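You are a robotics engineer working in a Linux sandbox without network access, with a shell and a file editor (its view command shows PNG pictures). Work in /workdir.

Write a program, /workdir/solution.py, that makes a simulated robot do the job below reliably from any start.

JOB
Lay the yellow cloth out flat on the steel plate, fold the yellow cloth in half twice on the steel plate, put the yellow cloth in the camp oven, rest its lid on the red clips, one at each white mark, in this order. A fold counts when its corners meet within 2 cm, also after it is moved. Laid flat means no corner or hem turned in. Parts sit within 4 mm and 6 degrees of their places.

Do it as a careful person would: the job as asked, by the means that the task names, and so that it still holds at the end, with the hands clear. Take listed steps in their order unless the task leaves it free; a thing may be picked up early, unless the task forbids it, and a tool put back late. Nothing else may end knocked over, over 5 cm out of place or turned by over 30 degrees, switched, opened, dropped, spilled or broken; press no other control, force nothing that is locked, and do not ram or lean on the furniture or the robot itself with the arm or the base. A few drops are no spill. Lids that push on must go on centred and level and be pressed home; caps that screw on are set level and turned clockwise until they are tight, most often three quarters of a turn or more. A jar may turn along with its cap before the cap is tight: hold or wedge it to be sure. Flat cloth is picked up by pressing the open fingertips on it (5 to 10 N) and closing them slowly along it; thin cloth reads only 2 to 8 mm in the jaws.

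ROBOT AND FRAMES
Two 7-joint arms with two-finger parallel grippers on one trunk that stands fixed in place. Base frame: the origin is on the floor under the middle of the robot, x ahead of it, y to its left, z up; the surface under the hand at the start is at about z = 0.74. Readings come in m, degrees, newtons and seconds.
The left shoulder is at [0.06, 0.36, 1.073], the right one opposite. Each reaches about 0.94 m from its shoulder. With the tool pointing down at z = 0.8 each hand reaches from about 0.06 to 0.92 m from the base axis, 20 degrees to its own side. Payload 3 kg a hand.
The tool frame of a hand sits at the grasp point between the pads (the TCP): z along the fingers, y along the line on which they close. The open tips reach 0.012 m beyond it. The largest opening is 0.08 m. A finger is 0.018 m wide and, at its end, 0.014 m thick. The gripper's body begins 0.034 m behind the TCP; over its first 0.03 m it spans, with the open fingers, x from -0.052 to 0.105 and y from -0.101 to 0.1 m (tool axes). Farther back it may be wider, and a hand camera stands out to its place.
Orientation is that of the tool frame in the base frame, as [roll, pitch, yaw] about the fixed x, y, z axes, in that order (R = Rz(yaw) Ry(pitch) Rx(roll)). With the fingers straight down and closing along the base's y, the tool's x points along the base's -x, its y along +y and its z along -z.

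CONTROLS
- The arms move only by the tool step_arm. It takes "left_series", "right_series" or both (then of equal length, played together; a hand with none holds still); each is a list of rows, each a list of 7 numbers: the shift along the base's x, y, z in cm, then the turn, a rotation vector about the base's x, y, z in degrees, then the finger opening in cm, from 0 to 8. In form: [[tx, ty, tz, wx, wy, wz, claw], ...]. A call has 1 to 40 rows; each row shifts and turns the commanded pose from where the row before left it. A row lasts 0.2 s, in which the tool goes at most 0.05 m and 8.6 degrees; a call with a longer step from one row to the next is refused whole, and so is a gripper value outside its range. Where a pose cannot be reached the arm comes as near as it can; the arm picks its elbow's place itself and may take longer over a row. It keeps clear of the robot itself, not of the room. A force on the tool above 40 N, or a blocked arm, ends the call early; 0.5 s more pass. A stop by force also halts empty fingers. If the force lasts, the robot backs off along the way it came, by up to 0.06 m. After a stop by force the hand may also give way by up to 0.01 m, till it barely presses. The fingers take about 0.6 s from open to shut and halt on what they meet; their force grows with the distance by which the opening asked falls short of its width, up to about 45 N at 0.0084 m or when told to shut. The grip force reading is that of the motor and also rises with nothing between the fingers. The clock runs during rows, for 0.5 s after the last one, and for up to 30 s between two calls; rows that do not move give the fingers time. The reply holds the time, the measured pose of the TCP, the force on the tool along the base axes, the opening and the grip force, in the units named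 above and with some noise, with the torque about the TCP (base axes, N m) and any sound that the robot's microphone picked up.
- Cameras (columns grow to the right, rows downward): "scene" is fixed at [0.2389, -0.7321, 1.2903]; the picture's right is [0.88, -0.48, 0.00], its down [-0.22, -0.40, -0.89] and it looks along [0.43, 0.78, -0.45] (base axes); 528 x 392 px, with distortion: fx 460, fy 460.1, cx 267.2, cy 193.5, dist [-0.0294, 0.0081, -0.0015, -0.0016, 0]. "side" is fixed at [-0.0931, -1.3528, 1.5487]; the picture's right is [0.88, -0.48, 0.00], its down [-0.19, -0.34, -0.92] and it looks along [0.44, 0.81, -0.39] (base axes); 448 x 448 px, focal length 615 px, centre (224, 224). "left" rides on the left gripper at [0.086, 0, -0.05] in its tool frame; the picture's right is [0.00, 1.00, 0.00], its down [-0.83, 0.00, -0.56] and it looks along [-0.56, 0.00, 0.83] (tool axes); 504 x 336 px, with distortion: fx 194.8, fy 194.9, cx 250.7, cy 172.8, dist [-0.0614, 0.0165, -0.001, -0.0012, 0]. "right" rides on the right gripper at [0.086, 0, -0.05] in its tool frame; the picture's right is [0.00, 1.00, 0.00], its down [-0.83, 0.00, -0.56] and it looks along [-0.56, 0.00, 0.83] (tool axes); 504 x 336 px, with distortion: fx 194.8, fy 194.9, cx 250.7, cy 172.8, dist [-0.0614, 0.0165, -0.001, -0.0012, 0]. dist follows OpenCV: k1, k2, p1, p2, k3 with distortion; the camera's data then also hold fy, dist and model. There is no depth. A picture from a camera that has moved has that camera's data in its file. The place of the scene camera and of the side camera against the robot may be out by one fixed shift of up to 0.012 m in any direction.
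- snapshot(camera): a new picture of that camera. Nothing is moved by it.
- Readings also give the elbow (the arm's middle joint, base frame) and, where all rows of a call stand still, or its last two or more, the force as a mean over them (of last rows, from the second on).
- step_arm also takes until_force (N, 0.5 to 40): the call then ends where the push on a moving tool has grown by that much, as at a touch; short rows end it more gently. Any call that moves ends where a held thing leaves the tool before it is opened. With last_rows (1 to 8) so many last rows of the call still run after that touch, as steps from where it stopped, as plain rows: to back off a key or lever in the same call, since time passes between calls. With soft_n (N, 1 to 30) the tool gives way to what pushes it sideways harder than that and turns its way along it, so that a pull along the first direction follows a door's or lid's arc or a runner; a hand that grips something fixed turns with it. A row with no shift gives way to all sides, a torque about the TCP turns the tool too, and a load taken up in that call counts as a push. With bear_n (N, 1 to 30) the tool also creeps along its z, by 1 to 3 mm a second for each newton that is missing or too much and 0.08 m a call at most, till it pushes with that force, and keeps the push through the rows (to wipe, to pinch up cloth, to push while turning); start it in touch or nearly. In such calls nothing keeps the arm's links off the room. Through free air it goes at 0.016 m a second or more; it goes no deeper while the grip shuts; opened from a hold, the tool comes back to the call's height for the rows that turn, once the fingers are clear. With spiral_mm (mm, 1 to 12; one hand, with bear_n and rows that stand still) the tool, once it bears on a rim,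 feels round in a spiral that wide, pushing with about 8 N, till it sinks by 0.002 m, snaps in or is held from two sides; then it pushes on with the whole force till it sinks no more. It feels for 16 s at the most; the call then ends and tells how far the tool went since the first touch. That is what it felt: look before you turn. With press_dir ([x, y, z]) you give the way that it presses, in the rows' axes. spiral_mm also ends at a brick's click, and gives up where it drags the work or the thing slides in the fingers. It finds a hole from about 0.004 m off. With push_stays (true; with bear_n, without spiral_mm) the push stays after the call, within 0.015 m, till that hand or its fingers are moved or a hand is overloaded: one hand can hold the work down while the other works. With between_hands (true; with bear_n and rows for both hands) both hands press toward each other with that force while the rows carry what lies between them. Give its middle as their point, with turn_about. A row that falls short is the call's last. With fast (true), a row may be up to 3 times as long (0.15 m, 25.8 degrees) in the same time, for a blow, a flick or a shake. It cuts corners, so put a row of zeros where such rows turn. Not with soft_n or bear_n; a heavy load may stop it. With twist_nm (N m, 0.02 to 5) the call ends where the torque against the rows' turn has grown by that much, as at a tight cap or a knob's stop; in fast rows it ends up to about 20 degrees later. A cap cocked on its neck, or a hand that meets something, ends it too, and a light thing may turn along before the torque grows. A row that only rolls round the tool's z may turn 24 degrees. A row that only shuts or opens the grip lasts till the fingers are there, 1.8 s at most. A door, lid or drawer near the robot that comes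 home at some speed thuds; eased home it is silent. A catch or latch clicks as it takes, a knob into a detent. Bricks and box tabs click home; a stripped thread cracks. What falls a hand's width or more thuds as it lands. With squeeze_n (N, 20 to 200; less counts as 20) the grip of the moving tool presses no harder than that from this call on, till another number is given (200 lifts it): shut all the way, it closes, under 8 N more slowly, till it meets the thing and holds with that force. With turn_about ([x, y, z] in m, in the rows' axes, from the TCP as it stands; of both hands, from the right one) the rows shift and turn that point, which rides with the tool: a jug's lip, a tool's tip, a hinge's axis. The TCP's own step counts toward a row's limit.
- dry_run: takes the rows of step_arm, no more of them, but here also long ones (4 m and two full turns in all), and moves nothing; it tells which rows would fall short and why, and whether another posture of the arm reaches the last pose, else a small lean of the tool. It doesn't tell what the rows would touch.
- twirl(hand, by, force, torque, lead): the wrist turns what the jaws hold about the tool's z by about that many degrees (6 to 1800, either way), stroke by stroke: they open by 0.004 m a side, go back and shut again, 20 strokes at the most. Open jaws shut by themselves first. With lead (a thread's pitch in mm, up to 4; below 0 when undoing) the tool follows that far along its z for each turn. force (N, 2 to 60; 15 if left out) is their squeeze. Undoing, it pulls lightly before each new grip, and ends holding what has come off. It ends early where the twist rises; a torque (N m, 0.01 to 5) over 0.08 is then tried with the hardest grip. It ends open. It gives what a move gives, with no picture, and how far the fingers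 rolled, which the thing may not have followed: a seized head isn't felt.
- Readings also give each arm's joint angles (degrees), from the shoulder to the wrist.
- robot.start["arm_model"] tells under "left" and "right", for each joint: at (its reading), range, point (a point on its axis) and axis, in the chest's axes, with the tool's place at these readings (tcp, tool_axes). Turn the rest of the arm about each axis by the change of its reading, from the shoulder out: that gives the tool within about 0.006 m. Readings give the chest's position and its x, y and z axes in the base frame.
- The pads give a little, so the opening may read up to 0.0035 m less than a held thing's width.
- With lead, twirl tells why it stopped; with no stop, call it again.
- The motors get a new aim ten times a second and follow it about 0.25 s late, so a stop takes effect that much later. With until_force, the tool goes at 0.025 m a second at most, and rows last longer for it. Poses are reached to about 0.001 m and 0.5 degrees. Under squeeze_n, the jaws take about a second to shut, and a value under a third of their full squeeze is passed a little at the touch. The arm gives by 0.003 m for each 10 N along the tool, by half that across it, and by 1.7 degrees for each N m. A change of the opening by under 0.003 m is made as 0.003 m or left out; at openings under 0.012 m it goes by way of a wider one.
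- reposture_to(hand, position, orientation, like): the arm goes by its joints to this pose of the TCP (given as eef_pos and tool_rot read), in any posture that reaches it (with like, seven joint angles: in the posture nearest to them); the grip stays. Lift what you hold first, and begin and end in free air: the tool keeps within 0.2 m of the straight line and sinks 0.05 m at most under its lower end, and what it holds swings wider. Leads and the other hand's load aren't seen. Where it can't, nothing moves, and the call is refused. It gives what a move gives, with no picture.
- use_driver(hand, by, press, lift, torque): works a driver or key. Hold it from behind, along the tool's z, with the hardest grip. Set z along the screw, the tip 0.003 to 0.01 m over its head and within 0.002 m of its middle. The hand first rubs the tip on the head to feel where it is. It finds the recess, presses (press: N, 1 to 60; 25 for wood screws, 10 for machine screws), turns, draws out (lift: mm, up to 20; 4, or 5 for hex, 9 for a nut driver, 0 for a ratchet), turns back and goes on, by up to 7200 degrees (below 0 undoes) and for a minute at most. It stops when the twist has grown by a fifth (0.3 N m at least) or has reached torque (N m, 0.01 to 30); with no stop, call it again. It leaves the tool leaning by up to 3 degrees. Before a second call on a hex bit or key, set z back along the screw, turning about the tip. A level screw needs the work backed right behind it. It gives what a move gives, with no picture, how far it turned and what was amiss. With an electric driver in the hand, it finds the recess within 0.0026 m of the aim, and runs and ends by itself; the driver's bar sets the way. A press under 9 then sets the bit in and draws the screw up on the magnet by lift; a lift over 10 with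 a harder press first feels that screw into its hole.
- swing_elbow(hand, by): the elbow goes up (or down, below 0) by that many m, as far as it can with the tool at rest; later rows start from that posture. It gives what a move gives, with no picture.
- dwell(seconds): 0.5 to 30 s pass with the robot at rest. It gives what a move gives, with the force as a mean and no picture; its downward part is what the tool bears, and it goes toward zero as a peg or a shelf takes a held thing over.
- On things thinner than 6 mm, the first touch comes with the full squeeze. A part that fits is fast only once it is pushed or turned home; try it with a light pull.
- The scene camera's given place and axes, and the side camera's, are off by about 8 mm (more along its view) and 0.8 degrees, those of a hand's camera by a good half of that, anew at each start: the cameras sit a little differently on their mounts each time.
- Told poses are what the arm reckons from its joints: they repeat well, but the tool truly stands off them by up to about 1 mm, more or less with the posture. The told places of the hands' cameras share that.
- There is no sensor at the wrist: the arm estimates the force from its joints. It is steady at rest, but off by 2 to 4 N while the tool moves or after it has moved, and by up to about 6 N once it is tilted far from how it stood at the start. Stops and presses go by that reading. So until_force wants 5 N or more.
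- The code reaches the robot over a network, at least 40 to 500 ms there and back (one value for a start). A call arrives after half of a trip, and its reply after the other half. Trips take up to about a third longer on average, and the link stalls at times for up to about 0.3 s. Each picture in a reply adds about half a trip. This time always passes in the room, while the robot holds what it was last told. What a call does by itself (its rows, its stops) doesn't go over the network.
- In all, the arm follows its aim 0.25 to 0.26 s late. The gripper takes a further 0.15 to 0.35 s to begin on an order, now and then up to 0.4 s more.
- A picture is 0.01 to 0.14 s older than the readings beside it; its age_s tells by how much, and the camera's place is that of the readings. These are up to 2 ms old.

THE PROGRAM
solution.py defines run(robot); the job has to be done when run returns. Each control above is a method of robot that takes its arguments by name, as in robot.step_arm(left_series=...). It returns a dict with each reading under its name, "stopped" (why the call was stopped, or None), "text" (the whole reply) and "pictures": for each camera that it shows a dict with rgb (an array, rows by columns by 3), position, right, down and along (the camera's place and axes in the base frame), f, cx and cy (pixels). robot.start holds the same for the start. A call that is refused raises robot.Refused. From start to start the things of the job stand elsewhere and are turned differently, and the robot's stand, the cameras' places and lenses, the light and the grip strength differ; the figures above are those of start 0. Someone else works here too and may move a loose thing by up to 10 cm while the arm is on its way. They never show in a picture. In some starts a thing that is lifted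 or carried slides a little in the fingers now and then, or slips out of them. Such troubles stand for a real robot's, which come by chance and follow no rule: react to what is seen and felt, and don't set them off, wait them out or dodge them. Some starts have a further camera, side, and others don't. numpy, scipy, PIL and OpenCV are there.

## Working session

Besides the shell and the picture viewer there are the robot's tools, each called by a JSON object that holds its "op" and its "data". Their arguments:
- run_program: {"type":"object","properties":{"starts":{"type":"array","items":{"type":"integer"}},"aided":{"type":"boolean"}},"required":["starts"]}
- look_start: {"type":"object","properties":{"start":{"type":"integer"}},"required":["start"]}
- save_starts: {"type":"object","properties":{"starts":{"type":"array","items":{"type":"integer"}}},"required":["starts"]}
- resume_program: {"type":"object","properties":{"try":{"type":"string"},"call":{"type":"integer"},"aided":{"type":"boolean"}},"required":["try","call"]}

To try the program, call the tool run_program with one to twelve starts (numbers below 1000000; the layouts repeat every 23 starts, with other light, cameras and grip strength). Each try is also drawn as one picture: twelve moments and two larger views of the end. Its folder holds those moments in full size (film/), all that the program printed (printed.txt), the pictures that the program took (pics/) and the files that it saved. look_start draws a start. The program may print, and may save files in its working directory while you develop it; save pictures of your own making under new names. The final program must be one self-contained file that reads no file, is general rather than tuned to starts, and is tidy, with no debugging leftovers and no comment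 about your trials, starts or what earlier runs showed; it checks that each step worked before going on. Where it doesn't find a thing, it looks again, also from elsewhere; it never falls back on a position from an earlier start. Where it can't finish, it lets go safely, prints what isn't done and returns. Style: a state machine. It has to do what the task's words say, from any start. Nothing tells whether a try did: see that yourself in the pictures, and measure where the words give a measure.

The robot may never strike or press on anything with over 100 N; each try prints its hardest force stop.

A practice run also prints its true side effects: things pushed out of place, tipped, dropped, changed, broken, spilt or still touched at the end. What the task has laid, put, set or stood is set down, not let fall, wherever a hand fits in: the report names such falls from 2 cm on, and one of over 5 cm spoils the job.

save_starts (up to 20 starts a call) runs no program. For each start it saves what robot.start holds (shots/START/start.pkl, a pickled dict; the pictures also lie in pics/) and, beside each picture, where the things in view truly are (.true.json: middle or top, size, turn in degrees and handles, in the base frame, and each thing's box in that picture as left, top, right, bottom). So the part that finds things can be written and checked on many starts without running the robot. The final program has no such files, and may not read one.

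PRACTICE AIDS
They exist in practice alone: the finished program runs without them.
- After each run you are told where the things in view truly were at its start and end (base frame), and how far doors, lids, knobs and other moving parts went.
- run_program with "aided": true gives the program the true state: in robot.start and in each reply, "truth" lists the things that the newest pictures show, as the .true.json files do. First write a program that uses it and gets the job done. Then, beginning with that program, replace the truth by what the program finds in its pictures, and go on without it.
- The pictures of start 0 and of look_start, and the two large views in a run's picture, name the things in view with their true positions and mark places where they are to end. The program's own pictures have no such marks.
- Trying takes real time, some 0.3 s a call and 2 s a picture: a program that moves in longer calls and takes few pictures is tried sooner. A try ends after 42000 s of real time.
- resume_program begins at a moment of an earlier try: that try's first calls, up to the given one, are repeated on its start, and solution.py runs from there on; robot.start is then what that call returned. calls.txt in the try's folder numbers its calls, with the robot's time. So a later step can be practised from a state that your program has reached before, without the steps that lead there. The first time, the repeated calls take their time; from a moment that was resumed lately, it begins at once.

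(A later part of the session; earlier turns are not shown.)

```bash
cd /workdir/dev; cat src/10_base.py src/40_cloth.py src/60_arms.py
```

```text
"""Store a camp oven: spread and fold the cloth, put it in the oven, set the clips, rest the lid on them.

The job is a state machine (class Job). Everything is found in the pictures of the two hand
cameras, which are first calibrated on the edges of the steel plate. Lengths are in metres,
angles in degrees, finger openings in centimetres, all in the base frame.
"""
from collections import Counter
from contextlib import suppress
from dataclasses import dataclass
from itertools import permutations, product

import cv2
import numpy as np
from scipy import ndimage
from scipy.optimize import least_squares
from scipy.spatial.transform import Rotation

HANDS = ('left', 'right')
SIDE = {'left': 1, 'right': -1}
SHOULDER = {hand: np.array([0.06, 0.36 * SIDE[hand]]) for hand in HANDS}
SHOULDER_Z = 1.073
SURFACE_Z = 0.74                # rough height of the table, refined by the calibration
PLUMB_REACH = 0.78              # from a shoulder, with the fingers straight down
TIP = 0.012                     # fingertips beyond the TCP
UP = np.array([0.0, 0.0, 1.0])


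class Trouble(Exception):
    """A step did not work out."""


class Slipped(Trouble):
    """A hand lost what it held."""


class Unseen(Trouble):
    """A thing is not in the picture."""


class Unreachable(Trouble):
    """An arm fell short of a pose."""


# ---------------------------------------------------------------- geometry

def unit(angle):
    return np.array([np.cos(np.radians(angle)), np.sin(np.radians(angle))])


def heading(v):
    return float(np.degrees(np.arctan2(v[1], v[0])))


def wrap(angle, period=360.0):
    return (angle + period / 2) % period - period / 2


def length(v):
    return float(np.linalg.norm(v))


def at(xy, z):
    """Points in the plane, given a height."""
    xy = np.asarray(xy, float)[..., :2]
    return np.concatenate([xy, np.broadcast_to(np.asarray(z, float)[..., None], xy.shape[:-1] + (1,))], -1)


def ring(centre, radius, angles):
    """Points at these headings round a centre."""
    return centre + np.asarray(radius)[..., None] * np.moveaxis(unit(np.asarray(angles)), 0, -1)


def spin(axis, angle):
    return Rotation.from_rotvec(np.asarray(axis, float) * angle, degrees=True).as_matrix()


def tipped(toward, angle):
    """The turn that swings downward fingers toward a heading."""
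    return spin(at(unit(toward - 90), 0), angle)


def tool(yaw=0.0, lean=0.0):
    """Fingers down with the camera on the side opposite to yaw; lean swings the fingers toward yaw."""
    return tipped(yaw, lean) @ spin(UP, yaw) @ np.diag([-1.0, 1.0, -1.0])


def fit_line(points):
    """Middle and direction of the line through points."""
    middle = points.mean(0)
    return middle, np.linalg.svd(points - middle, full_matrices=False)[2][0]


def crossing(a, u, b, v):
    """Where the lines a + s u and b + t v meet."""
    return a + u * np.linalg.solve(np.array([u, -v]).T, b - a)[0]


def disc(radius):
    return cv2.getStructuringElement(cv2.MORPH_ELLIPSE, (2 * radius + 1, 2 * radius + 1))


def box_corners(x, y, z):
    return np.array([[a, b, c] for a in x for b in y for c in z])


# ---------------------------------------------------------------- the cloth

CLOTH = 0.273                   # side of the square cloth
CHECK = CLOTH / 10              # period of its gingham
GRIP_DEPTH = 0.026              # how far inside a hem the TCP is set down for a pinch
BLUR = 0.003                    # how far the outline seen lies outside the true one
CLOSEST = 0.086                 # least spacing of the two hands


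@dataclass
class Hem:
    """A straight piece of hem that lies open; the cloth is on the left of the way from start to end."""
    start: np.ndarray
    end: np.ndarray
    shade: int                  # 1 where the outermost stripe is yellow, -1 where it is white
    leg_at_start: float = 0.0   # length of the hem that it meets in a corner, if any
    leg_at_end: float = 0.0

    @property
    def span(self):
        return length(self.end - self.start)

    @property
    def along(self):
        return (self.end - self.start) / self.span

    @property
    def inward(self):
        return np.array([-self.along[1], self.along[0]])


@dataclass
class Grips:
    """Two pinch points on one hem, the left one first when the hem faces the robot."""
    points: list
    margins: np.ndarray         # from each to the end of what is seen of the hem
    corners: np.ndarray         # whether that end is a corner of the cloth
    worth: float                # their spacing, less what had to be given up in safe distance

    @property
    def yaw(self):
        return heading(self.points[0] - self.points[1]) - 90

    @property
    def spacing(self):
        return length(self.points[0] - self.points[1])

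    @property
    def middle(self):
        return (self.points[0] + self.points[1]) / 2

    @property
    def whole(self):
        return self.spacing + self.margins.sum() > CLOTH - 0.012

    def moved(self, pivot, shift, turn):
        points = [pivot + shift + spin(UP, turn)[:2, :2] @ (point - pivot) for point in self.points]
        return Grips(points, self.margins, self.corners, self.worth)

    def overhang(self, spacing):
        """How far the middle of the whole hem lies to the left of the middle between the hands."""
        hidden = CLOTH - spacing - self.margins.sum()
        return (self.margins[0] - self.margins[1] + hidden * (int(self.corners[1]) - int(self.corners[0]))) / 2


@dataclass
class Box:
    """The rectangle that the outline follows; sides and corners count from the far one, leftward."""
    centre: np.ndarray
    yaw: float
    size: np.ndarray            # along yaw and across it
    side_gaps: np.ndarray       # how far the outline strays from each side
    corner_gaps: np.ndarray     # how far it keeps from each corner

    def fits(self, long, short, play, corner_play):
        """Whether the outline is a rectangle with these sides."""
        return (np.abs(np.sort(self.size) - (short, long)).max() < 0.012
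                and (self.side_gaps < play).all() and (self.corner_gaps < corner_play).all())

    def diagonal(self, k):
        """The way out over a corner."""
        return unit(self.yaw + 45 + 90 * k)

    def corner(self, k):
        signs = np.array([(1, 1), (-1, 1), (-1, -1), (1, -1)][k])
        return self.centre + (signs * self.size / 2) @ np.array([unit(self.yaw), unit(self.yaw + 90)])


class Cloth:
    """The cloth as one view shows it: its outline and the hems along that outline."""

    def __init__(self, view, centre, reach, plate, z=None):
        self.plan = Plan(view, centre, reach, (z or plate.z) + 0.001, 0.001)
        colours = cv2.GaussianBlur(self.plan.colours, (0, 0), 0.8)
        self.warm = np.nan_to_num(colours[..., WARM])
        not_red = colours[..., GREEN] > -0.3
        yellow = cv2.morphologyEx(np.uint8((self.warm > 0.78) & not_red), cv2.MORPH_OPEN, disc(1))
        on_table = plate.local(self.plan.xy)[..., 0] > plate.brink + 0.007
        mask = np.uint8((self.warm > 0.1) & not_red & on_table) & cv2.dilate(yellow, disc(25))
        mask = cv2.morphologyEx(cv2.morphologyEx(mask, cv2.MORPH_OPEN, disc(2)), cv2.MORPH_CLOSE, disc(10))
        labels, _ = ndimage.label(mask)
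        counts = np.bincount(labels[yellow > 0], minlength=2)[1:]
        if counts.max() < 600:
            raise Unseen('the cloth is not in sight')
        self.mask = ndimage.binary_fill_holes(labels == 1 + np.argmax(counts))
        blind = np.pad(np.isnan(colours[..., WARM]), 1, constant_values=True)
        self.whole = not (cv2.dilate(np.uint8(blind), disc(3))[1:-1, 1:-1] & self.mask).any()
        self.overhangs = plate.local(self.plan.xy[self.mask])[:, 0].min() < plate.brink + 0.009
        self.area = self.mask.sum() * self.plan.step ** 2
        self.centre = self.plan.xy[self.mask].mean(0)
        contour = max(cv2.findContours(np.uint8(self.mask), cv2.RETR_EXTERNAL, cv2.CHAIN_APPROX_NONE)[0], key=len)
        self.outline = self.plan.points(contour[::1 if cv2.contourArea(contour, oriented=True) > 0 else -1, 0])

    def box(self):
        (x, y), size, yaw = cv2.minAreaRect(np.float32(1000 * self.outline))
        size = np.array(size[::1 if abs(wrap(yaw, 180)) <= 45 else -1]) / 1000
        centre, yaw = np.array([x, y]) / 1000, wrap(yaw, 90)
        for _ in range(3):
            offsets, slopes, gaps = [], [], []
            for k in range(4):
                out, along = ((self.outline - centre) @ unit(yaw + 90 * (k + j)) for j in (0, 1))
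                side = (out > 0) & (np.abs(along) < size[1 - k % 2] / 2 - 0.022)
                if side.sum() < 10:
                    return Box(centre, yaw, size, np.ones(4), np.ones(4))
                out, along = out[side], along[side]
                offsets.append(np.percentile(out, 65))
                gaps.append(np.abs(out - offsets[-1]).max())
                slopes.append((np.polyfit(along, out, 1)[0], np.ptp(along) ** 2 / (np.std(out) + 0.001)))
            offsets, slopes = np.array(offsets), np.array(slopes)
            centre = centre + (offsets[:2] - offsets[2:]) / 2 @ np.array([unit(yaw), unit(yaw + 90)])
            size = offsets[:2] + offsets[2:]
            yaw -= np.degrees(np.average(slopes[:, 0], weights=slopes[:, 1]))
        box = Box(centre, yaw, size - 2 * BLUR, np.array(gaps), None)
        box.corner_gaps = np.array([0 if self.covers(box.corner(k)) else np.linalg.norm(self.outline - box.corner(k), axis=1).min()
                                    for k in range(4)])
        return box

    def _straight_stretches(self):
        """Evenly spaced points along each nearly straight stretch of the outline, and the way inward from it."""
        smooth = np.float32(1000 * ndimage.gaussian_filter1d(self.outline, 2.5, axis=0, mode='wrap'))
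        bends = sorted(np.argmin(np.abs(smooth - p).sum(1)) for p in cv2.approxPolyDP(smooth, 3.5, True))
        for first, last in zip(bends, bends[1:] + [bends[0] + len(smooth)]):
            points = np.take(self.outline, np.arange(first, last + 1), axis=0, mode='wrap')
            if length(points[-1] - points[0]) > 0.02:
                middle, along = fit_line(points)
                along *= np.sign(along @ (points[-1] - points[0]))
                inward = np.array([-along[1], along[0]])
                ticks = np.arange((points[0] - middle) @ along, (points[-1] - middle) @ along, 0.001)
                bow = np.polyfit((points - middle) @ along, (points - middle) @ inward, 2 if len(ticks) > 80 else 1)
                yield middle + ticks[:, None] * along + np.polyval(bow, ticks)[:, None] * inward, inward

    def hems(self, checks=2):
        """Hems, in order round the outline: behind them so many checks run parallel, beginning with a whole stripe."""
        depths = 0.004 + np.arange(27 * checks) * CHECK / 27
        pieces = []
        for line, inward in self._straight_stretches():
            warm = self.plan.read(self.warm, line[:, None] + depths[:, None] * inward)
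            waves = (warm * np.exp(-2j * np.pi * (depths / CHECK - 0.25))).reshape(-1, checks, 27).mean(2)
            waves = ndimage.uniform_filter1d(waves, 27, axis=0, mode='reflect')
            runs = []
            for shade, blur in ((1, 0.0026), (-1, 0.0013)):
                depth = blur - np.angle(shade * waves * np.exp(2j * np.pi * blur / CHECK)) * CHECK / (2 * np.pi)
                good = ((np.abs(depth - blur) < 0.0033) & (np.abs(waves) > 0.06)).all(1)
                for run, in ndimage.find_objects(ndimage.label(good)[0]):
                    if run.stop - run.start >= 18:
                        ends = line[[run.start, run.stop - 1]] + depth[run, 0].mean() * inward
                        runs.append((run.start, Hem(ends[0], ends[1], shade)))
            pieces += [hem for _, hem in sorted(runs, key=lambda run: run[0])]
        return join_hems(pieces)

    def covers(self, point):
        return self.plan.read(self.mask, np.array([point]))[0] > 0.5

    def single_grips(self):
        """Pinch points for one hand, each with the way inward: near corners first, then on hems, then on the bare outline."""
        def worth(hem):
            leg = max(hem.leg_at_start, hem.leg_at_end)
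            return hem.span + 0.2 * (leg > 0) + 0.5 * leg

        for hem in sorted(self.hems(1), key=worth, reverse=True):
            along = 0.04 if hem.leg_at_start else hem.span - 0.04 if hem.leg_at_end else hem.span / 2
            yield hem.start + along * hem.along + GRIP_DEPTH * hem.inward, hem.inward
        for point in self.outline[::len(self.outline) // 6]:
            inward = unit(heading(self.centre - point))
            yield point + GRIP_DEPTH * inward, inward

    def hem_grips(self):
        """For each hem, pleated or not, that is open far enough: where two hands can pinch one layer of it."""
        hems = self.hems()
        for k, first in enumerate(hems):
            last = None
            for hem in hems[k:] + hems[:k]:
                if last and not (hem.shade == last.shade and length(hem.start - last.end) < 0.07
                                 and abs(wrap(heading(hem.along) - heading(first.along))) < 30):
                    break
                last = hem
                span, legs = length(last.end - first.start), np.array([first.leg_at_start, last.leg_at_end])
                corners = (legs > 0.06) & ((legs == legs.max()) | (span > CLOTH - 0.02))
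                ends = ((first.start, first.along, first.inward), (last.end, -last.along, last.inward))
                wanted, least = np.array([(0.04, 0.033) if corner else
                                          (0.016, 0.012) if self.covers(end - 0.025 * along + 0.012 * inward) else
                                          (0.032, 0.025) for corner, (end, along, inward) in zip(corners, ends)]).T
                share = max(0.0, (CLOSEST + wanted.sum() - span) / (wanted - least).sum())
                if share <= 1:
                    margins = wanted + share * (least - wanted)
                    points = [end + m * along + GRIP_DEPTH * inward for m, (end, along, inward) in zip(margins, ends)]
                    yield Grips(points, margins, corners, span - wanted.sum())


def join_hems(hems):
    """Join pieces that are in line with each other, and mark the corners where two hems meet."""
    def meeting(a, b):
        return length(b.start - a.end), wrap(heading(b.along) - heading(a.along))

    k = 0
    while len(hems) > 1 and k < len(hems):
        a, b = hems[k - 1], hems[k]
        gap, turn = meeting(a, b)
        if gap < 0.035 and abs(turn) < 16 and a.shade == b.shade and abs((b.start - a.end) @ a.inward) < 0.007:
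            a.end = b.end
            del hems[k]
        else:
            k += 1
    for a, b in zip(hems, hems[1:] + hems[:1]):
        gap, turn = meeting(a, b)
        if gap < 0.045 and abs(turn - 90) < 18:
            a.end = b.start = crossing(a.start, a.along, b.start, b.along)
            a.leg_at_end, b.leg_at_start = b.span, a.span
    return [hem for hem in hems if hem.span > 0.025]


# ---------------------------------------------------------------- the arms

@dataclass
class Pose:
    """Where a hand is to go; whatever is None stays as it is."""
    place: object = None
    axes: object = None
    opening: float = None


def attitude(hand, axes):
    """The tool's tilt (a level rotation vector) and its yaw, the latter within the range of that wrist."""
    normal = np.cross(-UP, axes[:, 2])
    tilt = normal / max(length(normal), 1e-9) * np.degrees(np.arctan2(length(normal), -axes[2, 2]))
    middle = -63.0 * SIDE[hand]
    return np.r_[tilt[:2], middle + wrap(heading(-spin(tilt, -1) @ axes[:, 0]) - middle)]


def wrist(hand, place, axes):
    """Where the forearm ends at this pose: behind the tool and off its axis toward the shoulder."""
    flange = place - 0.21 * axes[:, 2]
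    aside = axes[:, :2] @ axes[:, :2].T @ (at(SHOULDER[hand], SHOULDER_Z) - flange)
    return flange + 0.088 * aside / length(aside)


def reach_left(hand, place, axes):
    """How much farther the arm could stretch at this pose."""
    return 0.719 - length(wrist(hand, place, axes) - at(SHOULDER[hand], SHOULDER_Z))


def cramped(hand, place, axes):
    """Whether a hand points outward close to its shoulder: unless the elbow is swung out, the wrist may flip there."""
    arm = place[:2] - SHOULDER[hand]
    return length(arm) < 0.71 and axes[:2, 2] @ unit(heading(arm)) > 0.35


class Arms:
    """The two arms: their last readings, their moves and their cameras."""

    def __init__(self, robot):
        self.robot, self.state = robot, robot.start
        self.opening = {hand: min(8.0, round(100 * self.width(hand), 1)) for hand in HANDS}
        self.mounts = {hand: np.zeros(6) for hand in HANDS}
        self.table = dict.fromkeys(HANDS)
        self.knocks = 0

    def tcp(self, hand):
        return np.array(self.state[hand + '_eef_pos'])

    def axes(self, hand):
        return Rotation.from_euler('xyz', self.state[hand + '_tool_rot'], degrees=True).as_matrix()

    def width(self, hand):
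        return self.state[hand + '_grip_width']

    def force(self, hand):
        return np.array(self.state[hand + '_force'])

    def look(self, hand):
        picture = self.robot.snapshot(camera=hand)['pictures'][hand]
        view = View(picture, self.tcp(hand), self.axes(hand), self.width(hand), self.mounts[hand], self.table[hand])
        self.table[hand] = view.table
        return view

    def rows(self, ways, step, turn):
        """Rows for straight moves through ways, each of which gives some hands a Pose."""
        hands = [hand for hand in HANDS if any(hand in way for way in ways)]
        now = {h: np.r_[self.tcp(h), attitude(h, self.axes(h)), self.opening[h]] for h in hands}
        tracks = {h: [now[h]] for h in hands}
        for way in ways:
            goal = {h: now[h].copy() for h in hands}
            for h, pose in way.items():
                if pose.place is not None:
                    goal[h][:3] = pose.place
                if pose.axes is not None:
                    goal[h][3:6] = attitude(h, pose.axes)
                if pose.opening is not None:
                    goal[h][6] = pose.opening
            gaps = [goal[h] - now[h] for h in hands]
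            count = int(max(max(length(g[:3]) / step, (length(g[3:5]) + abs(g[5])) / turn) for g in gaps)) + 1
            for h in hands:
                tracks[h] += list(np.linspace(now[h], goal[h], count + 1)[1:])
            now = goal
        series = {}
        for h in hands:
            track = np.array(tracks[h])
            turns = (Rotation.from_rotvec(at(track[:, 3:5], 0), degrees=True)
                     * Rotation.from_rotvec(track[:, 5:6] * UP, degrees=True))
            series[h] = np.c_[100 * np.diff(track[:, :3], axis=0),
                              (turns[1:] * turns[:-1].inv()).as_rotvec(degrees=True), track[1:, 6]].tolist()
        return series

    def play(self, series, **options):
        """Run rows. Returns whether a touch ended them; any other stop is trouble."""
        for first in range(0, max(map(len, series.values())), 40):
            part = {hand: rows[first:first + 40] for hand, rows in series.items()}
            self.state = self.robot.step_arm(**{hand + '_series': rows for hand, rows in part.items()}, **options)
            self.opening.update({hand: rows[-1][6] for hand, rows in part.items()})
            stopped = self.state['stopped']
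            if stopped and 'left the tool' in stopped:
                raise Slipped('a hand lost its hold')
            if stopped and 'until_force' in options:
                return True
            if stopped:
                self.knocks += 1
                raise Trouble('a move was stopped: ' + stopped)
            if 'out of reach' in self.state['text']:
                raise Unreachable('a pose is out of reach')
        return False

    def move(self, *ways, step=0.045, turn=8.0, **options):
        return self.play(self.rows(ways, step, turn), **options)

    def travel(self, way):
        """Go through free air to poses; on the way each arm turns, high up, into a plain posture with its elbow out."""
        def station(hand, place, axes):
            arm = place[:2] - SHOULDER[hand]
            reach = np.clip(length(arm), 0.65 if cramped(hand, place, axes) else 0.56, 0.7)
            spots = at(ring(SHOULDER[hand], np.linspace(reach, 0.5, 20), heading(arm)), max(place[2], SURFACE_Z + 0.24))
            return next((spot for spot in spots if reach_left(hand, spot, axes) > 0.01), spots[-1])

        self.rise(way, SURFACE_Z + 0.14)
        with suppress(Unreachable):
            self.move({hand: Pose(station(hand, self.tcp(hand), self.axes(hand)), None, pose.opening) for hand, pose in way.items()})
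        for hand, pose in way.items():
            self.reposture(hand, station(hand, pose.place, pose.axes), pose.axes)
        self.move(way)

    def fly(self, hand, pose):
        """Travel to a pose; for a cramped one, by way of a place ahead of the shoulder where the elbow is swung out."""
        if not cramped(hand, pose.place, pose.axes):
            return self.travel({hand: pose})
        ahead = at(SHOULDER[hand] + 0.65 * unit(-9 * SIDE[hand]), SURFACE_Z + 0.25)
        self.travel({hand: Pose(ahead, tool(180 - SIDE[hand], -30), pose.opening)})
        self.state = self.robot.swing_elbow(hand=hand, by=-0.05)
        self.move({hand: pose})

    def carry(self, hand, pose):
        """Rise to the height of a pose and go straight there; if the arm's posture does not allow that, fly."""
        try:
            self.arrive({hand: Pose(at(self.tcp(hand), max(self.tcp(hand)[2], pose.place[2])))}, {hand: pose})
        except Unreachable:
            OUT.append('FLY')
            self.fly(hand, Pose(pose.place + 0.03 * UP, pose.axes))
            self.arrive({hand: pose})

    def reposture(self, hand, place, axes):
        inward = -SIDE[hand] * heading(place[:2] - SHOULDER[hand])
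        roll = inward + SIDE[hand] * attitude(hand, axes)[2]
        out = float(np.interp(roll, (-205, -185, 85, 100), (55, 15, 15, 0)))
        for like in ({'like': [inward - out, 20, out, 110, 0, 50, float(np.clip(roll, -200, 112))]}, {}):
            try:
                self.state = self.robot.reposture_to(
                    hand=hand, position=place.tolist(),
                    orientation=Rotation.from_matrix(axes).as_euler('xyz', degrees=True).tolist(), **like)
                return
            except self.robot.Refused:
                log('REFUSED', self.state[hand + '_joint angles'])
                continue
        self.move({hand: Pose(place, axes)})

    def arrive(self, *ways, within=0.002, **options):
        """Move, then take out what is left of the distance to the last way."""
        self.move(*ways, {hand: Pose() for hand in ways[-1]}, **options)
        for _ in range(3):
            gaps = {hand: pose.place - self.tcp(hand) for hand, pose in ways[-1].items()}
            if all(length(gap) < within for gap in gaps.values()):
                return
            self.move({hand: Pose(self.tcp(hand) + gap * (1 if length(gap) > 0.003 else 0.6), ways[-1][hand].axes)
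                       for hand, gap in gaps.items()})

    def work(self, hands, openings, shift=(0, 0, 0), **options):
        """Rows that run through finger openings, all with the same shift of the hands."""
        rows = [[*(100 * np.asarray(shift, float)), 0, 0, 0, opening] for opening in openings]
        return self.play({hand: rows for hand in hands}, **options)

    def shut(self, hands, **options):
        """Close the fingers fully; a soft thing that gives way in them can end a call early."""
        for _ in range(4):
            with suppress(Slipped):
                return self.work(hands, [0, 0], **options)

    def holds(self, hand):
        return self.opening[hand] == 0 and self.width(hand) > 0.0008

    def rise(self, hands, z):
        """Lift hands straight up to at least a height."""
        low = {hand: Pose(at(self.tcp(hand), z)) for hand in hands if self.tcp(hand)[2] < z - 0.005}
        if low:
            with suppress(Unreachable):
                self.move(low)
        if any(self.tcp(hand)[2] < z - 0.04 for hand in low):
            raise Unreachable('a hand does not get clear')
```

```bash
cd /workdir/dev; cat tail0.py exp26.py exp42.py exp47.py; cat mk.sh out.sh; cat t_ov.py; cat t_cor.py; cat t_f1.py
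```

```text
# ---- dev
VAR={}
import pickle, os, traceback
LOG=open('log.txt','w')
import builtins
def log(*a): builtins.print(*a,file=LOG,flush=True)
def f3(v): return '('+' '.join('%.0f'%(x*1000) for x in v)+')'
def tcloth(truth):
    c=[t for t in truth or [] if t['name']=='yellow cloth']
    return (''.join(f3(p) for p in c[0]['own_corners'])+' %s %s'%(c[0]['lies_open'],c[0]['top_z'])) if c else ''
N=[0]; TAG=['']
def _look(self,hand):
    o=self.robot.snapshot(camera=hand); N[0]+=1
    pickle.dump(dict(pictures=o['pictures'],state={k:v for k,v in self.state.items() if k!='pictures'},truth=o.get('truth',[]),mount=self.mounts[hand],tag=TAG[0],plate=vars(PL[0]) if PL else None),open('v%03d.pkl'%N[0],'wb'))
    self.truth=o.get('truth',[])
    log('look',N[0],TAG[0],hand,self.state['t'],tcloth(o.get('truth')))
    v=View(o['pictures'][hand],self.tcp(hand),self.axes(hand),self.width(hand),self.mounts[hand],self.table[hand]); self.table[hand]=v.table; return v
Arms.look=_look
PL=[]
_li=Laundry.__init__
def _linit(self,arms,plate,*a): _li(self,arms,plate,*a); PL[:]=[plate]; log('plate',plate)
Laundry.__init__=_linit
_play=Arms.play
def _p(self,series,**o):
    try: return _play(self,series,**o)
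    finally:
        s=self.state; log(' ',s['t'],*[h[0]+f3(s[h+'_eef_pos'])+' q%.0f/%.0f/%.0f y%.0f w%.1f F'%(*np.array(s[h+'_joint angles'])[[2,4,5]],attitude(h,self.axes(h))[2],1000*s[h+'_grip_width'])+f3(np.array(s[h+'_force'])/1000) for h in series],o or '',s['stopped'] or '',*[l for l in s['text'].split('\n') if 'reach' in l or 'sound' in l.lower()])
Arms.play=_p
def variant(robot):
    import re
    m=re.search(r'start(\d+)',os.getcwd()); log(os.getcwd())
    return int(m.group(1)) if m else int(abs(robot.start['right_eef_pos'][0])*1e4+abs(robot.start['left_eef_pos'][1])*1e4)
def restore(robot,path):
    job=Job(robot); import glob
    for f in sorted(glob.glob('/workdir/runs/%s/v*.pkl'%path)):
        o=pickle.load(open(f,'rb'))
        if o['plate']: job.plate=Plate(**o['plate']); job.arms.mounts[list(o['pictures'])[0]]=o['mount']
    if 'left_eef_pos' not in robot.start: job.arms.state=robot.dwell(seconds=0.5)
    job.laundry=Laundry(job.arms,job.plate); job.fitter=Fitter(job.arms,job.plate); job.gleaner=Gleaner(job.fitter,job.plate); return job
def scene(robot,name):
    cv2.imwrite(name+'.png',robot.snapshot(camera='scene')['pictures']['scene']['rgb'][:,:,::-1])
def handpic(robot,h,name):
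    cv2.imwrite(name+'.png',robot.snapshot(camera=h)['pictures'][h]['rgb'][:,:,::-1])
def pop():
    ls=open('/workdir/dev/queue.txt').read().split('\n'); open('/workdir/dev/queue.txt','w').write('\n'.join(ls[1:])); log('VAR',ls[0]); return eval(ls[0])
def true(job,name): return [t for t in job.arms.truth if t['name']==name][0]
def errs(job,n):
    try: T=np.array(true(job,'yellow cloth')['own_corners'])
    except IndexError: return '?'
    D=np.sort(np.linalg.norm(T[:,None]-T[None],axis=2),1)
    return '[%s]'%' '.join('%.0f'%(1000*d) for d in (np.unique(D[:,1]) if n==1 else [D.max()]))

OUT=[]
def LOGRIM(*a): log('rim',*[x if isinstance(x,str) else round(float(x),4) for x in a])
def LOGCLIP(F,c):
    t=min([t for t in F.arms.truth if t['name']=='rim clip'] or [None],key=lambda t:t and length(t['centre'][:2]-c.place))
    if t: log('clip',np.round(1000*(c.place-t['centre'][:2]),1),'%.1f'%wrap(c.yaw-t['yaw'],180),np.round(1000*c.size,1))
def LOGMARK(F,p,m):
    for o in [t for t in F.arms.truth if t['name']=='camp oven']:
        c=np.array(o['centre'][:2]); m=o['yaw']+72*round((m-o['yaw'])/72); d=p-ring(c,RIM,m); log('mark %.0f r%.1f t%.1f'%(wrap(m),1000*d@unit(m),1000*d@unit(m+90)))
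def clipstate(job):
    o=true(job,'camp oven'); out=[]
    for t in job.arms.truth:
        if t['name']=='rim clip' and t['centre'][2]>0.775:
            d=np.array(t['centre'][:2])-o['centre'][:2]; a=wrap(heading(d)-o['yaw'],72)
            out.append([1000*(length(d)-RIM),1000*RIM*np.radians(a),1000*t['centre'][2]-827,wrap(t['yaw']-90-heading(d),180)])
    return '%d clips r%.0f t%.0f z%.0f a%.0f'%(len(out),*np.abs(out).max(0))
def LOGFAIL(state): log(traceback.format_exc()); OUT.append('!'+state.__name__)
def stackrel(job):
    try: Q=corners(job)
    except IndexError: return ''
    Q=Q[np.argsort(Q[:,2])]; return ''.join(f3(q[:2]) for q in (Q-Q[0])[1:]) if TAG[0]=='inspect' else ''
def LOGBOX(job):
    b=job.box; log(b); a=job.cloth.area/CLOTH**2
    if job.done>=2 and a<0.35: OUT.append('%s%s%s:%.0f+%.0f'%('OV' if TAG[0]=='check_stowed' else 'F2',errs(job,2),VAR.pop('w',''),*1000*b.size)+stackrel(job))
    elif job.done>=1 and a<0.6: OUT.append('F1'+errs(job,1)+VAR.pop('w',''))
    else: OUT.append('%.2f'%a)
def LOGLID(job,lid,seat):
    try: t=true(job,'camp oven lid'); o=true(job,'camp oven'); OUT.append('lid'+f3(np.subtract(t['centre'],o['centre']))+'%.0f/%.0f'%(wrap(t['yaw']-o['yaw'],180),t['tilt']))
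    except IndexError: OUT.append('lid'+f3(lid.centre-seat.centre))
def LOGEARS(job,h,g):
    try:
        T=np.array(true(job,'yellow cloth')['own_corners']); b=job.box
        T=np.array([T[np.argmin(np.linalg.norm(T[:,:2]-b.corner(k),axis=1))]-at(b.corner(k),0.741) for k in range(4)])
        log('ears',f3(h),'gaps',f3(g),'true z',f3(T[:,2]),'d',f3(np.linalg.norm(T,axis=1))); OUT.append('E'+f3(np.linalg.norm(T,axis=1)))
    except IndexError: OUT.append('E?')
NP=[0]
def PIC(L,tag):
    a=L.arms
    if tag=='pinch': VAR['w']='%.1f/%.1f'%tuple(1000*a.width(h) for h in HANDS); log('STEP pinch',VAR['w'])
    elif tag=='placed': Q=loc(L,0); log('PLACED',f3(np.r_[L.plate.local(a.tcp('left'))-[L.plate.brink,0],a.tcp('left')[2]-0.741]),*[f3(q) for q in Q]); OUT.append('tab%.0f,%.0f'%tuple(1000*((np.sort(Q[:,2])[2:]-0.016)/0.9)))
    elif VAR.get('pic'):
        log('STEP',tag,tcloth(a.robot.snapshot(camera='scene').get('truth')))
def loc(L,v): 
    L.arms.truth=L.arms.robot.snapshot(camera='scene').get('truth',[]) if VAR.get('aid',1) else []
    T=[t for t in L.arms.truth if t['name']=='yellow cloth']
    return np.array([np.r_[L.plate.local(q)-[L.plate.brink,v],q[2]-0.741] for q in sorted(T[0]['own_corners'])]) if T else np.zeros((4,3))
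def LOGSTRIP(job):
    o,v,t=job.offered; Q=loc(job.laundry,v); log('STRIP %.1f %.0f %.1f'%(1000*o,1000*v,t),*[f3(q) for q in Q]); OUT.append('ov%.0f'%(1000*o)+f3(Q[0,::2])+f3(Q[1,::2]))
def LOGEND(L,v,ends,sides):
    Q=loc(L,v); log('END',f3(ends),f3(sides),*[f3(q) for q in Q]); OUT.append('e%.0f/%.0f,%.0f'%(1000*np.mean(ends),*1000*Q[:2,0]))
def corners(job): return np.array(true(job,'yellow cloth')['own_corners'])
def LOGATT(A,m):
    k=np.argsort(m)[:3]; nm=lambda v:'U' if v[2]>0.5 else 'D' if v[2]<-0.5 else '%.0f'%heading(v)
    t=' '.join('%s/%s:%.0f'%(nm(A[i][0]),nm(A[i][1]),m[i]) for i in k); log('ATT',t); OUT.append('A'+t.split()[0])
def LOGSTRAY(job,c,floor):
    t=min([t for t in job.arms.truth if t['name']=='rim clip'] or [None],key=lambda t:t and length(t['centre'][:2]-c.place))
    OUT.append('S r%.0f'%(1000*length(c.place-job.oven.centre)))
    if t: log('stray',f3(c.place),'%.3f'%floor,np.round(1000*(c.place-t['centre'][:2]),1),'%.1f'%wrap(c.yaw-t['yaw'],90),np.round(1000*c.size,1),t['centre'],t['tilt'])
def LOGRAKE(*a): log('rake',*a); OUT.append(str(a[1]))
_print=print
def print(*a): log(*a); OUT.append('') if 0 else None
def run(robot):
    k=variant(robot); job=Job(robot)
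    try: job.run()
    except Exception: log(traceback.format_exc()); OUT.append('CRASH')
    with suppress(Exception): job.arms.truth=robot.snapshot(camera='scene')['truth']; OUT.append(clipstate(job))
    log('OUT',*OUT); _print('done',job.done)
def run(robot):
    V=pop(); job=restore(robot,V['run']); job.fitter=Fitter(job.arms,job.plate); job.done=V.get('done',1); VAR.update(V)
    job.oven_start=V.get('drawn'); state=getattr(job,V.get('state','inspect'))
    if V.get('oven'): job.see_oven()
    try:
        for _ in range(V.get('n',20)):
            job.visits[state.__name__]+=1; TAG[0]=state.__name__
            try: state=state()
            except Trouble as t: LOGFAIL(state); print(t); state=job.recovery(state)
            if not state or state.__name__ in V.get('stop',('reopen','draw_oven')): break
    except Exception: log(traceback.format_exc()); OUT.append('CRASH')
    print(*OUT)
def run(robot):
    V=pop(); job=restore(robot,V['run']); VAR.update(V); arms=job.arms; L=job.laundry
    TAG[0]='check_corners'; box=L.see().box(); flat=corners(job); c=flat.mean(0); o=sorted(range(4),key=lambda k:(flat[k,0]>c[0],flat[k,1]>c[1]))
    box.centre=box.centre+(V['off']/1000+0.002)*unit(box.yaw)
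    ap=L.approach_pair; L.approach_pair=lambda m,s,y,op: ap(m,s,y,V.get('open',op))
    pi=L.pinch; L.pinch=lambda h: pi(h,force=V.get('force',7))
    try:
        L.fold_square(box); TAG[0]='inspect'; b=L.see().box(); S=corners(job)
        print(V,f3(S[o[2]]-S[o[0]]),f3(S[o[3]]-S[o[1]]),f3(b.size),f3(b.side_gaps),f3(b.corner_gaps),true(job,'yellow cloth')['top_z'])
    except Trouble as t: print(V,t)
#!/bin/bash
cd /workdir/dev; cat src/*.py "$@" > ../solution.py; python3 -m py_compile ../solution.py && rm -rf ../__pycache__
#!/bin/bash
grep -H '^OUT' /workdir/runs/$1_start*/log.txt | sed 's/.*_start//; s/\/log.txt:OUT//; s/E([^)]*)/E/g' | sort -n | cut -c1-${2:-600}
from lib import *
import re
def f(v): return '('+' '.join('%3.0f'%x for x in v)+')'
def pts(s): return np.array([[float(x) for x in p.split()] for p in re.findall(r'\(([^)]*)\)',s)])
A=[]
for fn in sorted(sum([glob.glob('/workdir/runs/%s_start*/log.txt'%r) for r in sys.argv[1:]],[])):
    L=[l for l in open(fn) if l.startswith('look') and '(' in l]; tags=[l.split()[2] for l in L]
    if 'check_stowed' not in tags or 'check_corners' not in tags: continue
    last=lambda t:len(tags)-1-tags[::-1].index(t)
    flat=pts(L[last('check_corners')]); c=flat.mean(0); o=sorted(range(4),key=lambda k:(flat[k,0]>c[0],flat[k,1]>c[1]))
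    out=[]; txt=''
    for i,z in ((last('fold_again')+1,0),(last('check_stowed'),OVEN_FLOOR+0.003)):
        v=newview(fn[:-7]+'v%03d.pkl'%int(L[i].split()[1])); t=[t for t in v.truth if t['name']=='yellow cloth'][0]; T=np.array(t['own_corners'])[o]
        C=Cloth(v,np.array(t['centre'][:2]),0.16,v.plate,v.plate.z+z); b=C.box()
        k=np.argmin([length(b.corner(k)-T[:,:2].mean(0)) for k in range(4)]); yaw=b.yaw+90*(k-1)
        side=1 if np.argmin(T[:,2])!=0 else -1
        if side<0: yaw-=90; T=T[[1,0,3,2]]
        Q=1000*(T[:,:2]-b.corner(k))@np.array([unit(yaw),-side*unit(yaw+90)]).T
        out.append(Q[[1,3,2,0]]); D=np.linalg.norm(T[:,None]-T[None],axis=2).max()*1000
        txt+=''.join(f(q) for q in out[-1])+' %2.0f '%D+f(1000*b.size)+' s%.0f c%.0f | '%(1000*b.side_gaps.max(),1000*b.corner_gaps[k])
    A.append(np.array(out)); print(fn[14:17],fn[23:26],side,txt)
A=np.array(A); A-=A[:,:,:1]; print(np.median(A,0).reshape(2,-1)); print(np.round(np.std(A,0),1).reshape(2,-1))
import re,glob,sys,numpy as np
def f(v): return '('+' '.join('%3.0f'%x for x in v)+')'
for fn in sorted(sum([glob.glob('/workdir/runs/%s_start*/log.txt'%r) for r in sys.argv[1:]],[])):
    rows=[]
    for l in open(fn):
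        m=re.match(r'look (\d+) (\w+) \w+ \S+ (\(.*\)) ',l)
        if m: rows.append((m.group(2),np.array([[float(x) for x in p.split()] for p in re.findall(r'\(([^)]*)\)',m.group(3))])))
    tags=[t for t,_ in rows]
    if 'check_stowed' not in tags: continue
    i=len(tags)-1-tags[::-1].index('check_corners'); flat=rows[i][1]
    j=len(tags)-1-tags[::-1].index('fold_again'); strip=[r for t,r in rows[:j] if t=='offer_end'][-1]; stack=rows[j+1][1]; oven=rows[-1][1]
    c=flat.mean(0); key=lambda k:(flat[k,0]>c[0],flat[k,1]>c[1]); order=sorted(range(4),key=key)  # NR NL FR FL
    D=lambda Q:np.linalg.norm(Q[:,None]-Q[None],axis=2).max()
    D2=lambda Q:np.linalg.norm(Q[:,None,:2]-Q[None,:,:2],axis=2).max()
    print(fn[14:17],fn[23:26],'flat',f(flat[order,2]-741),'strip',f(strip[order,2]-741),'stack',''.join(f(q) for q in stack[order]-np.r_[stack.mean(0)[:2],741]),'%2.0f/%2.0f'%(D(stack),D2(stack)),'oven z',f(oven[order,2]-767),'%2.0f/%2.0f'%(D(oven),D2(oven)))
import re,glob,sys,numpy as np
def f(v): return '('+' '.join('%3.0f'%x for x in v)+')'
def pts(s): return np.array([[float(x) for x in p.split()] for p in re.findall(r'\(([^)]*)\)',s)])
for fn in sorted(sum([glob.glob('/workdir/runs/%s_start*/log.txt'%r) for r in sys.argv[1:]],[])):
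    L=open(fn).read().split('\n'); K=[i for i,l in enumerate(L) if l.startswith('look')]
    for i,j in zip(K,K[1:]):
        if ' check_corners ' in L[i] and '(' in L[j] and float(L[j].split()[-2])<0.6:
            flat,S=pts(L[i]),pts(L[j]); c=flat.mean(0); o=sorted(range(4),key=lambda k:(flat[k,0]>c[0],flat[k,1]>c[1]))
            P=[l for l in L[i:j] if 'bear_n' in l and ' l(' in l and ' r(' in l]
            if not P: continue
            a,b=(flat[o[0]]+flat[o[2]])[:2]/2,(flat[o[1]]+flat[o[3]])[:2]/2; t=(b-a)/np.linalg.norm(b-a); n=np.array([t[1],-t[0]])
            g=lambda l:[pts(x)[0,:2] for x in re.findall(r' [lr](\([^)]*\))',l)]
            off=[(p-a)@n for p in g(P[0])]; side=[(p-(a+b)/2)@t for p in g(P[0])]
            W=[re.findall(r' w([\d.]+)',l) for l in L[L.index(P[-1]):j] if ' l(' in l and ' r(' in l][:4]
            d=np.r_[(S[o[2]]-S[o[0]]),(S[o[3]]-S[o[1]])]; B=' '.join(L[j+1:j+4]); B=[np.array(eval(x),float)*1000 for x in re.findall(r'array\((\[[^\]]*\])',B)]
            print(fn[14:17],fn[23:26],'%3s'%L[j].split()[1],f(flat[o,2]-741),'off',f(off),f(side),*['/'.join(w) for w in W[:4:3]],f(d[:3]),f(d[3:]),'%2.0f'%max(np.linalg.norm(d[:2]),np.linalg.norm(d[3:5])),*[f(x) for x in B[1:4]],'%.0f'%(1000*float(L[j].split()[-1])-741))
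```

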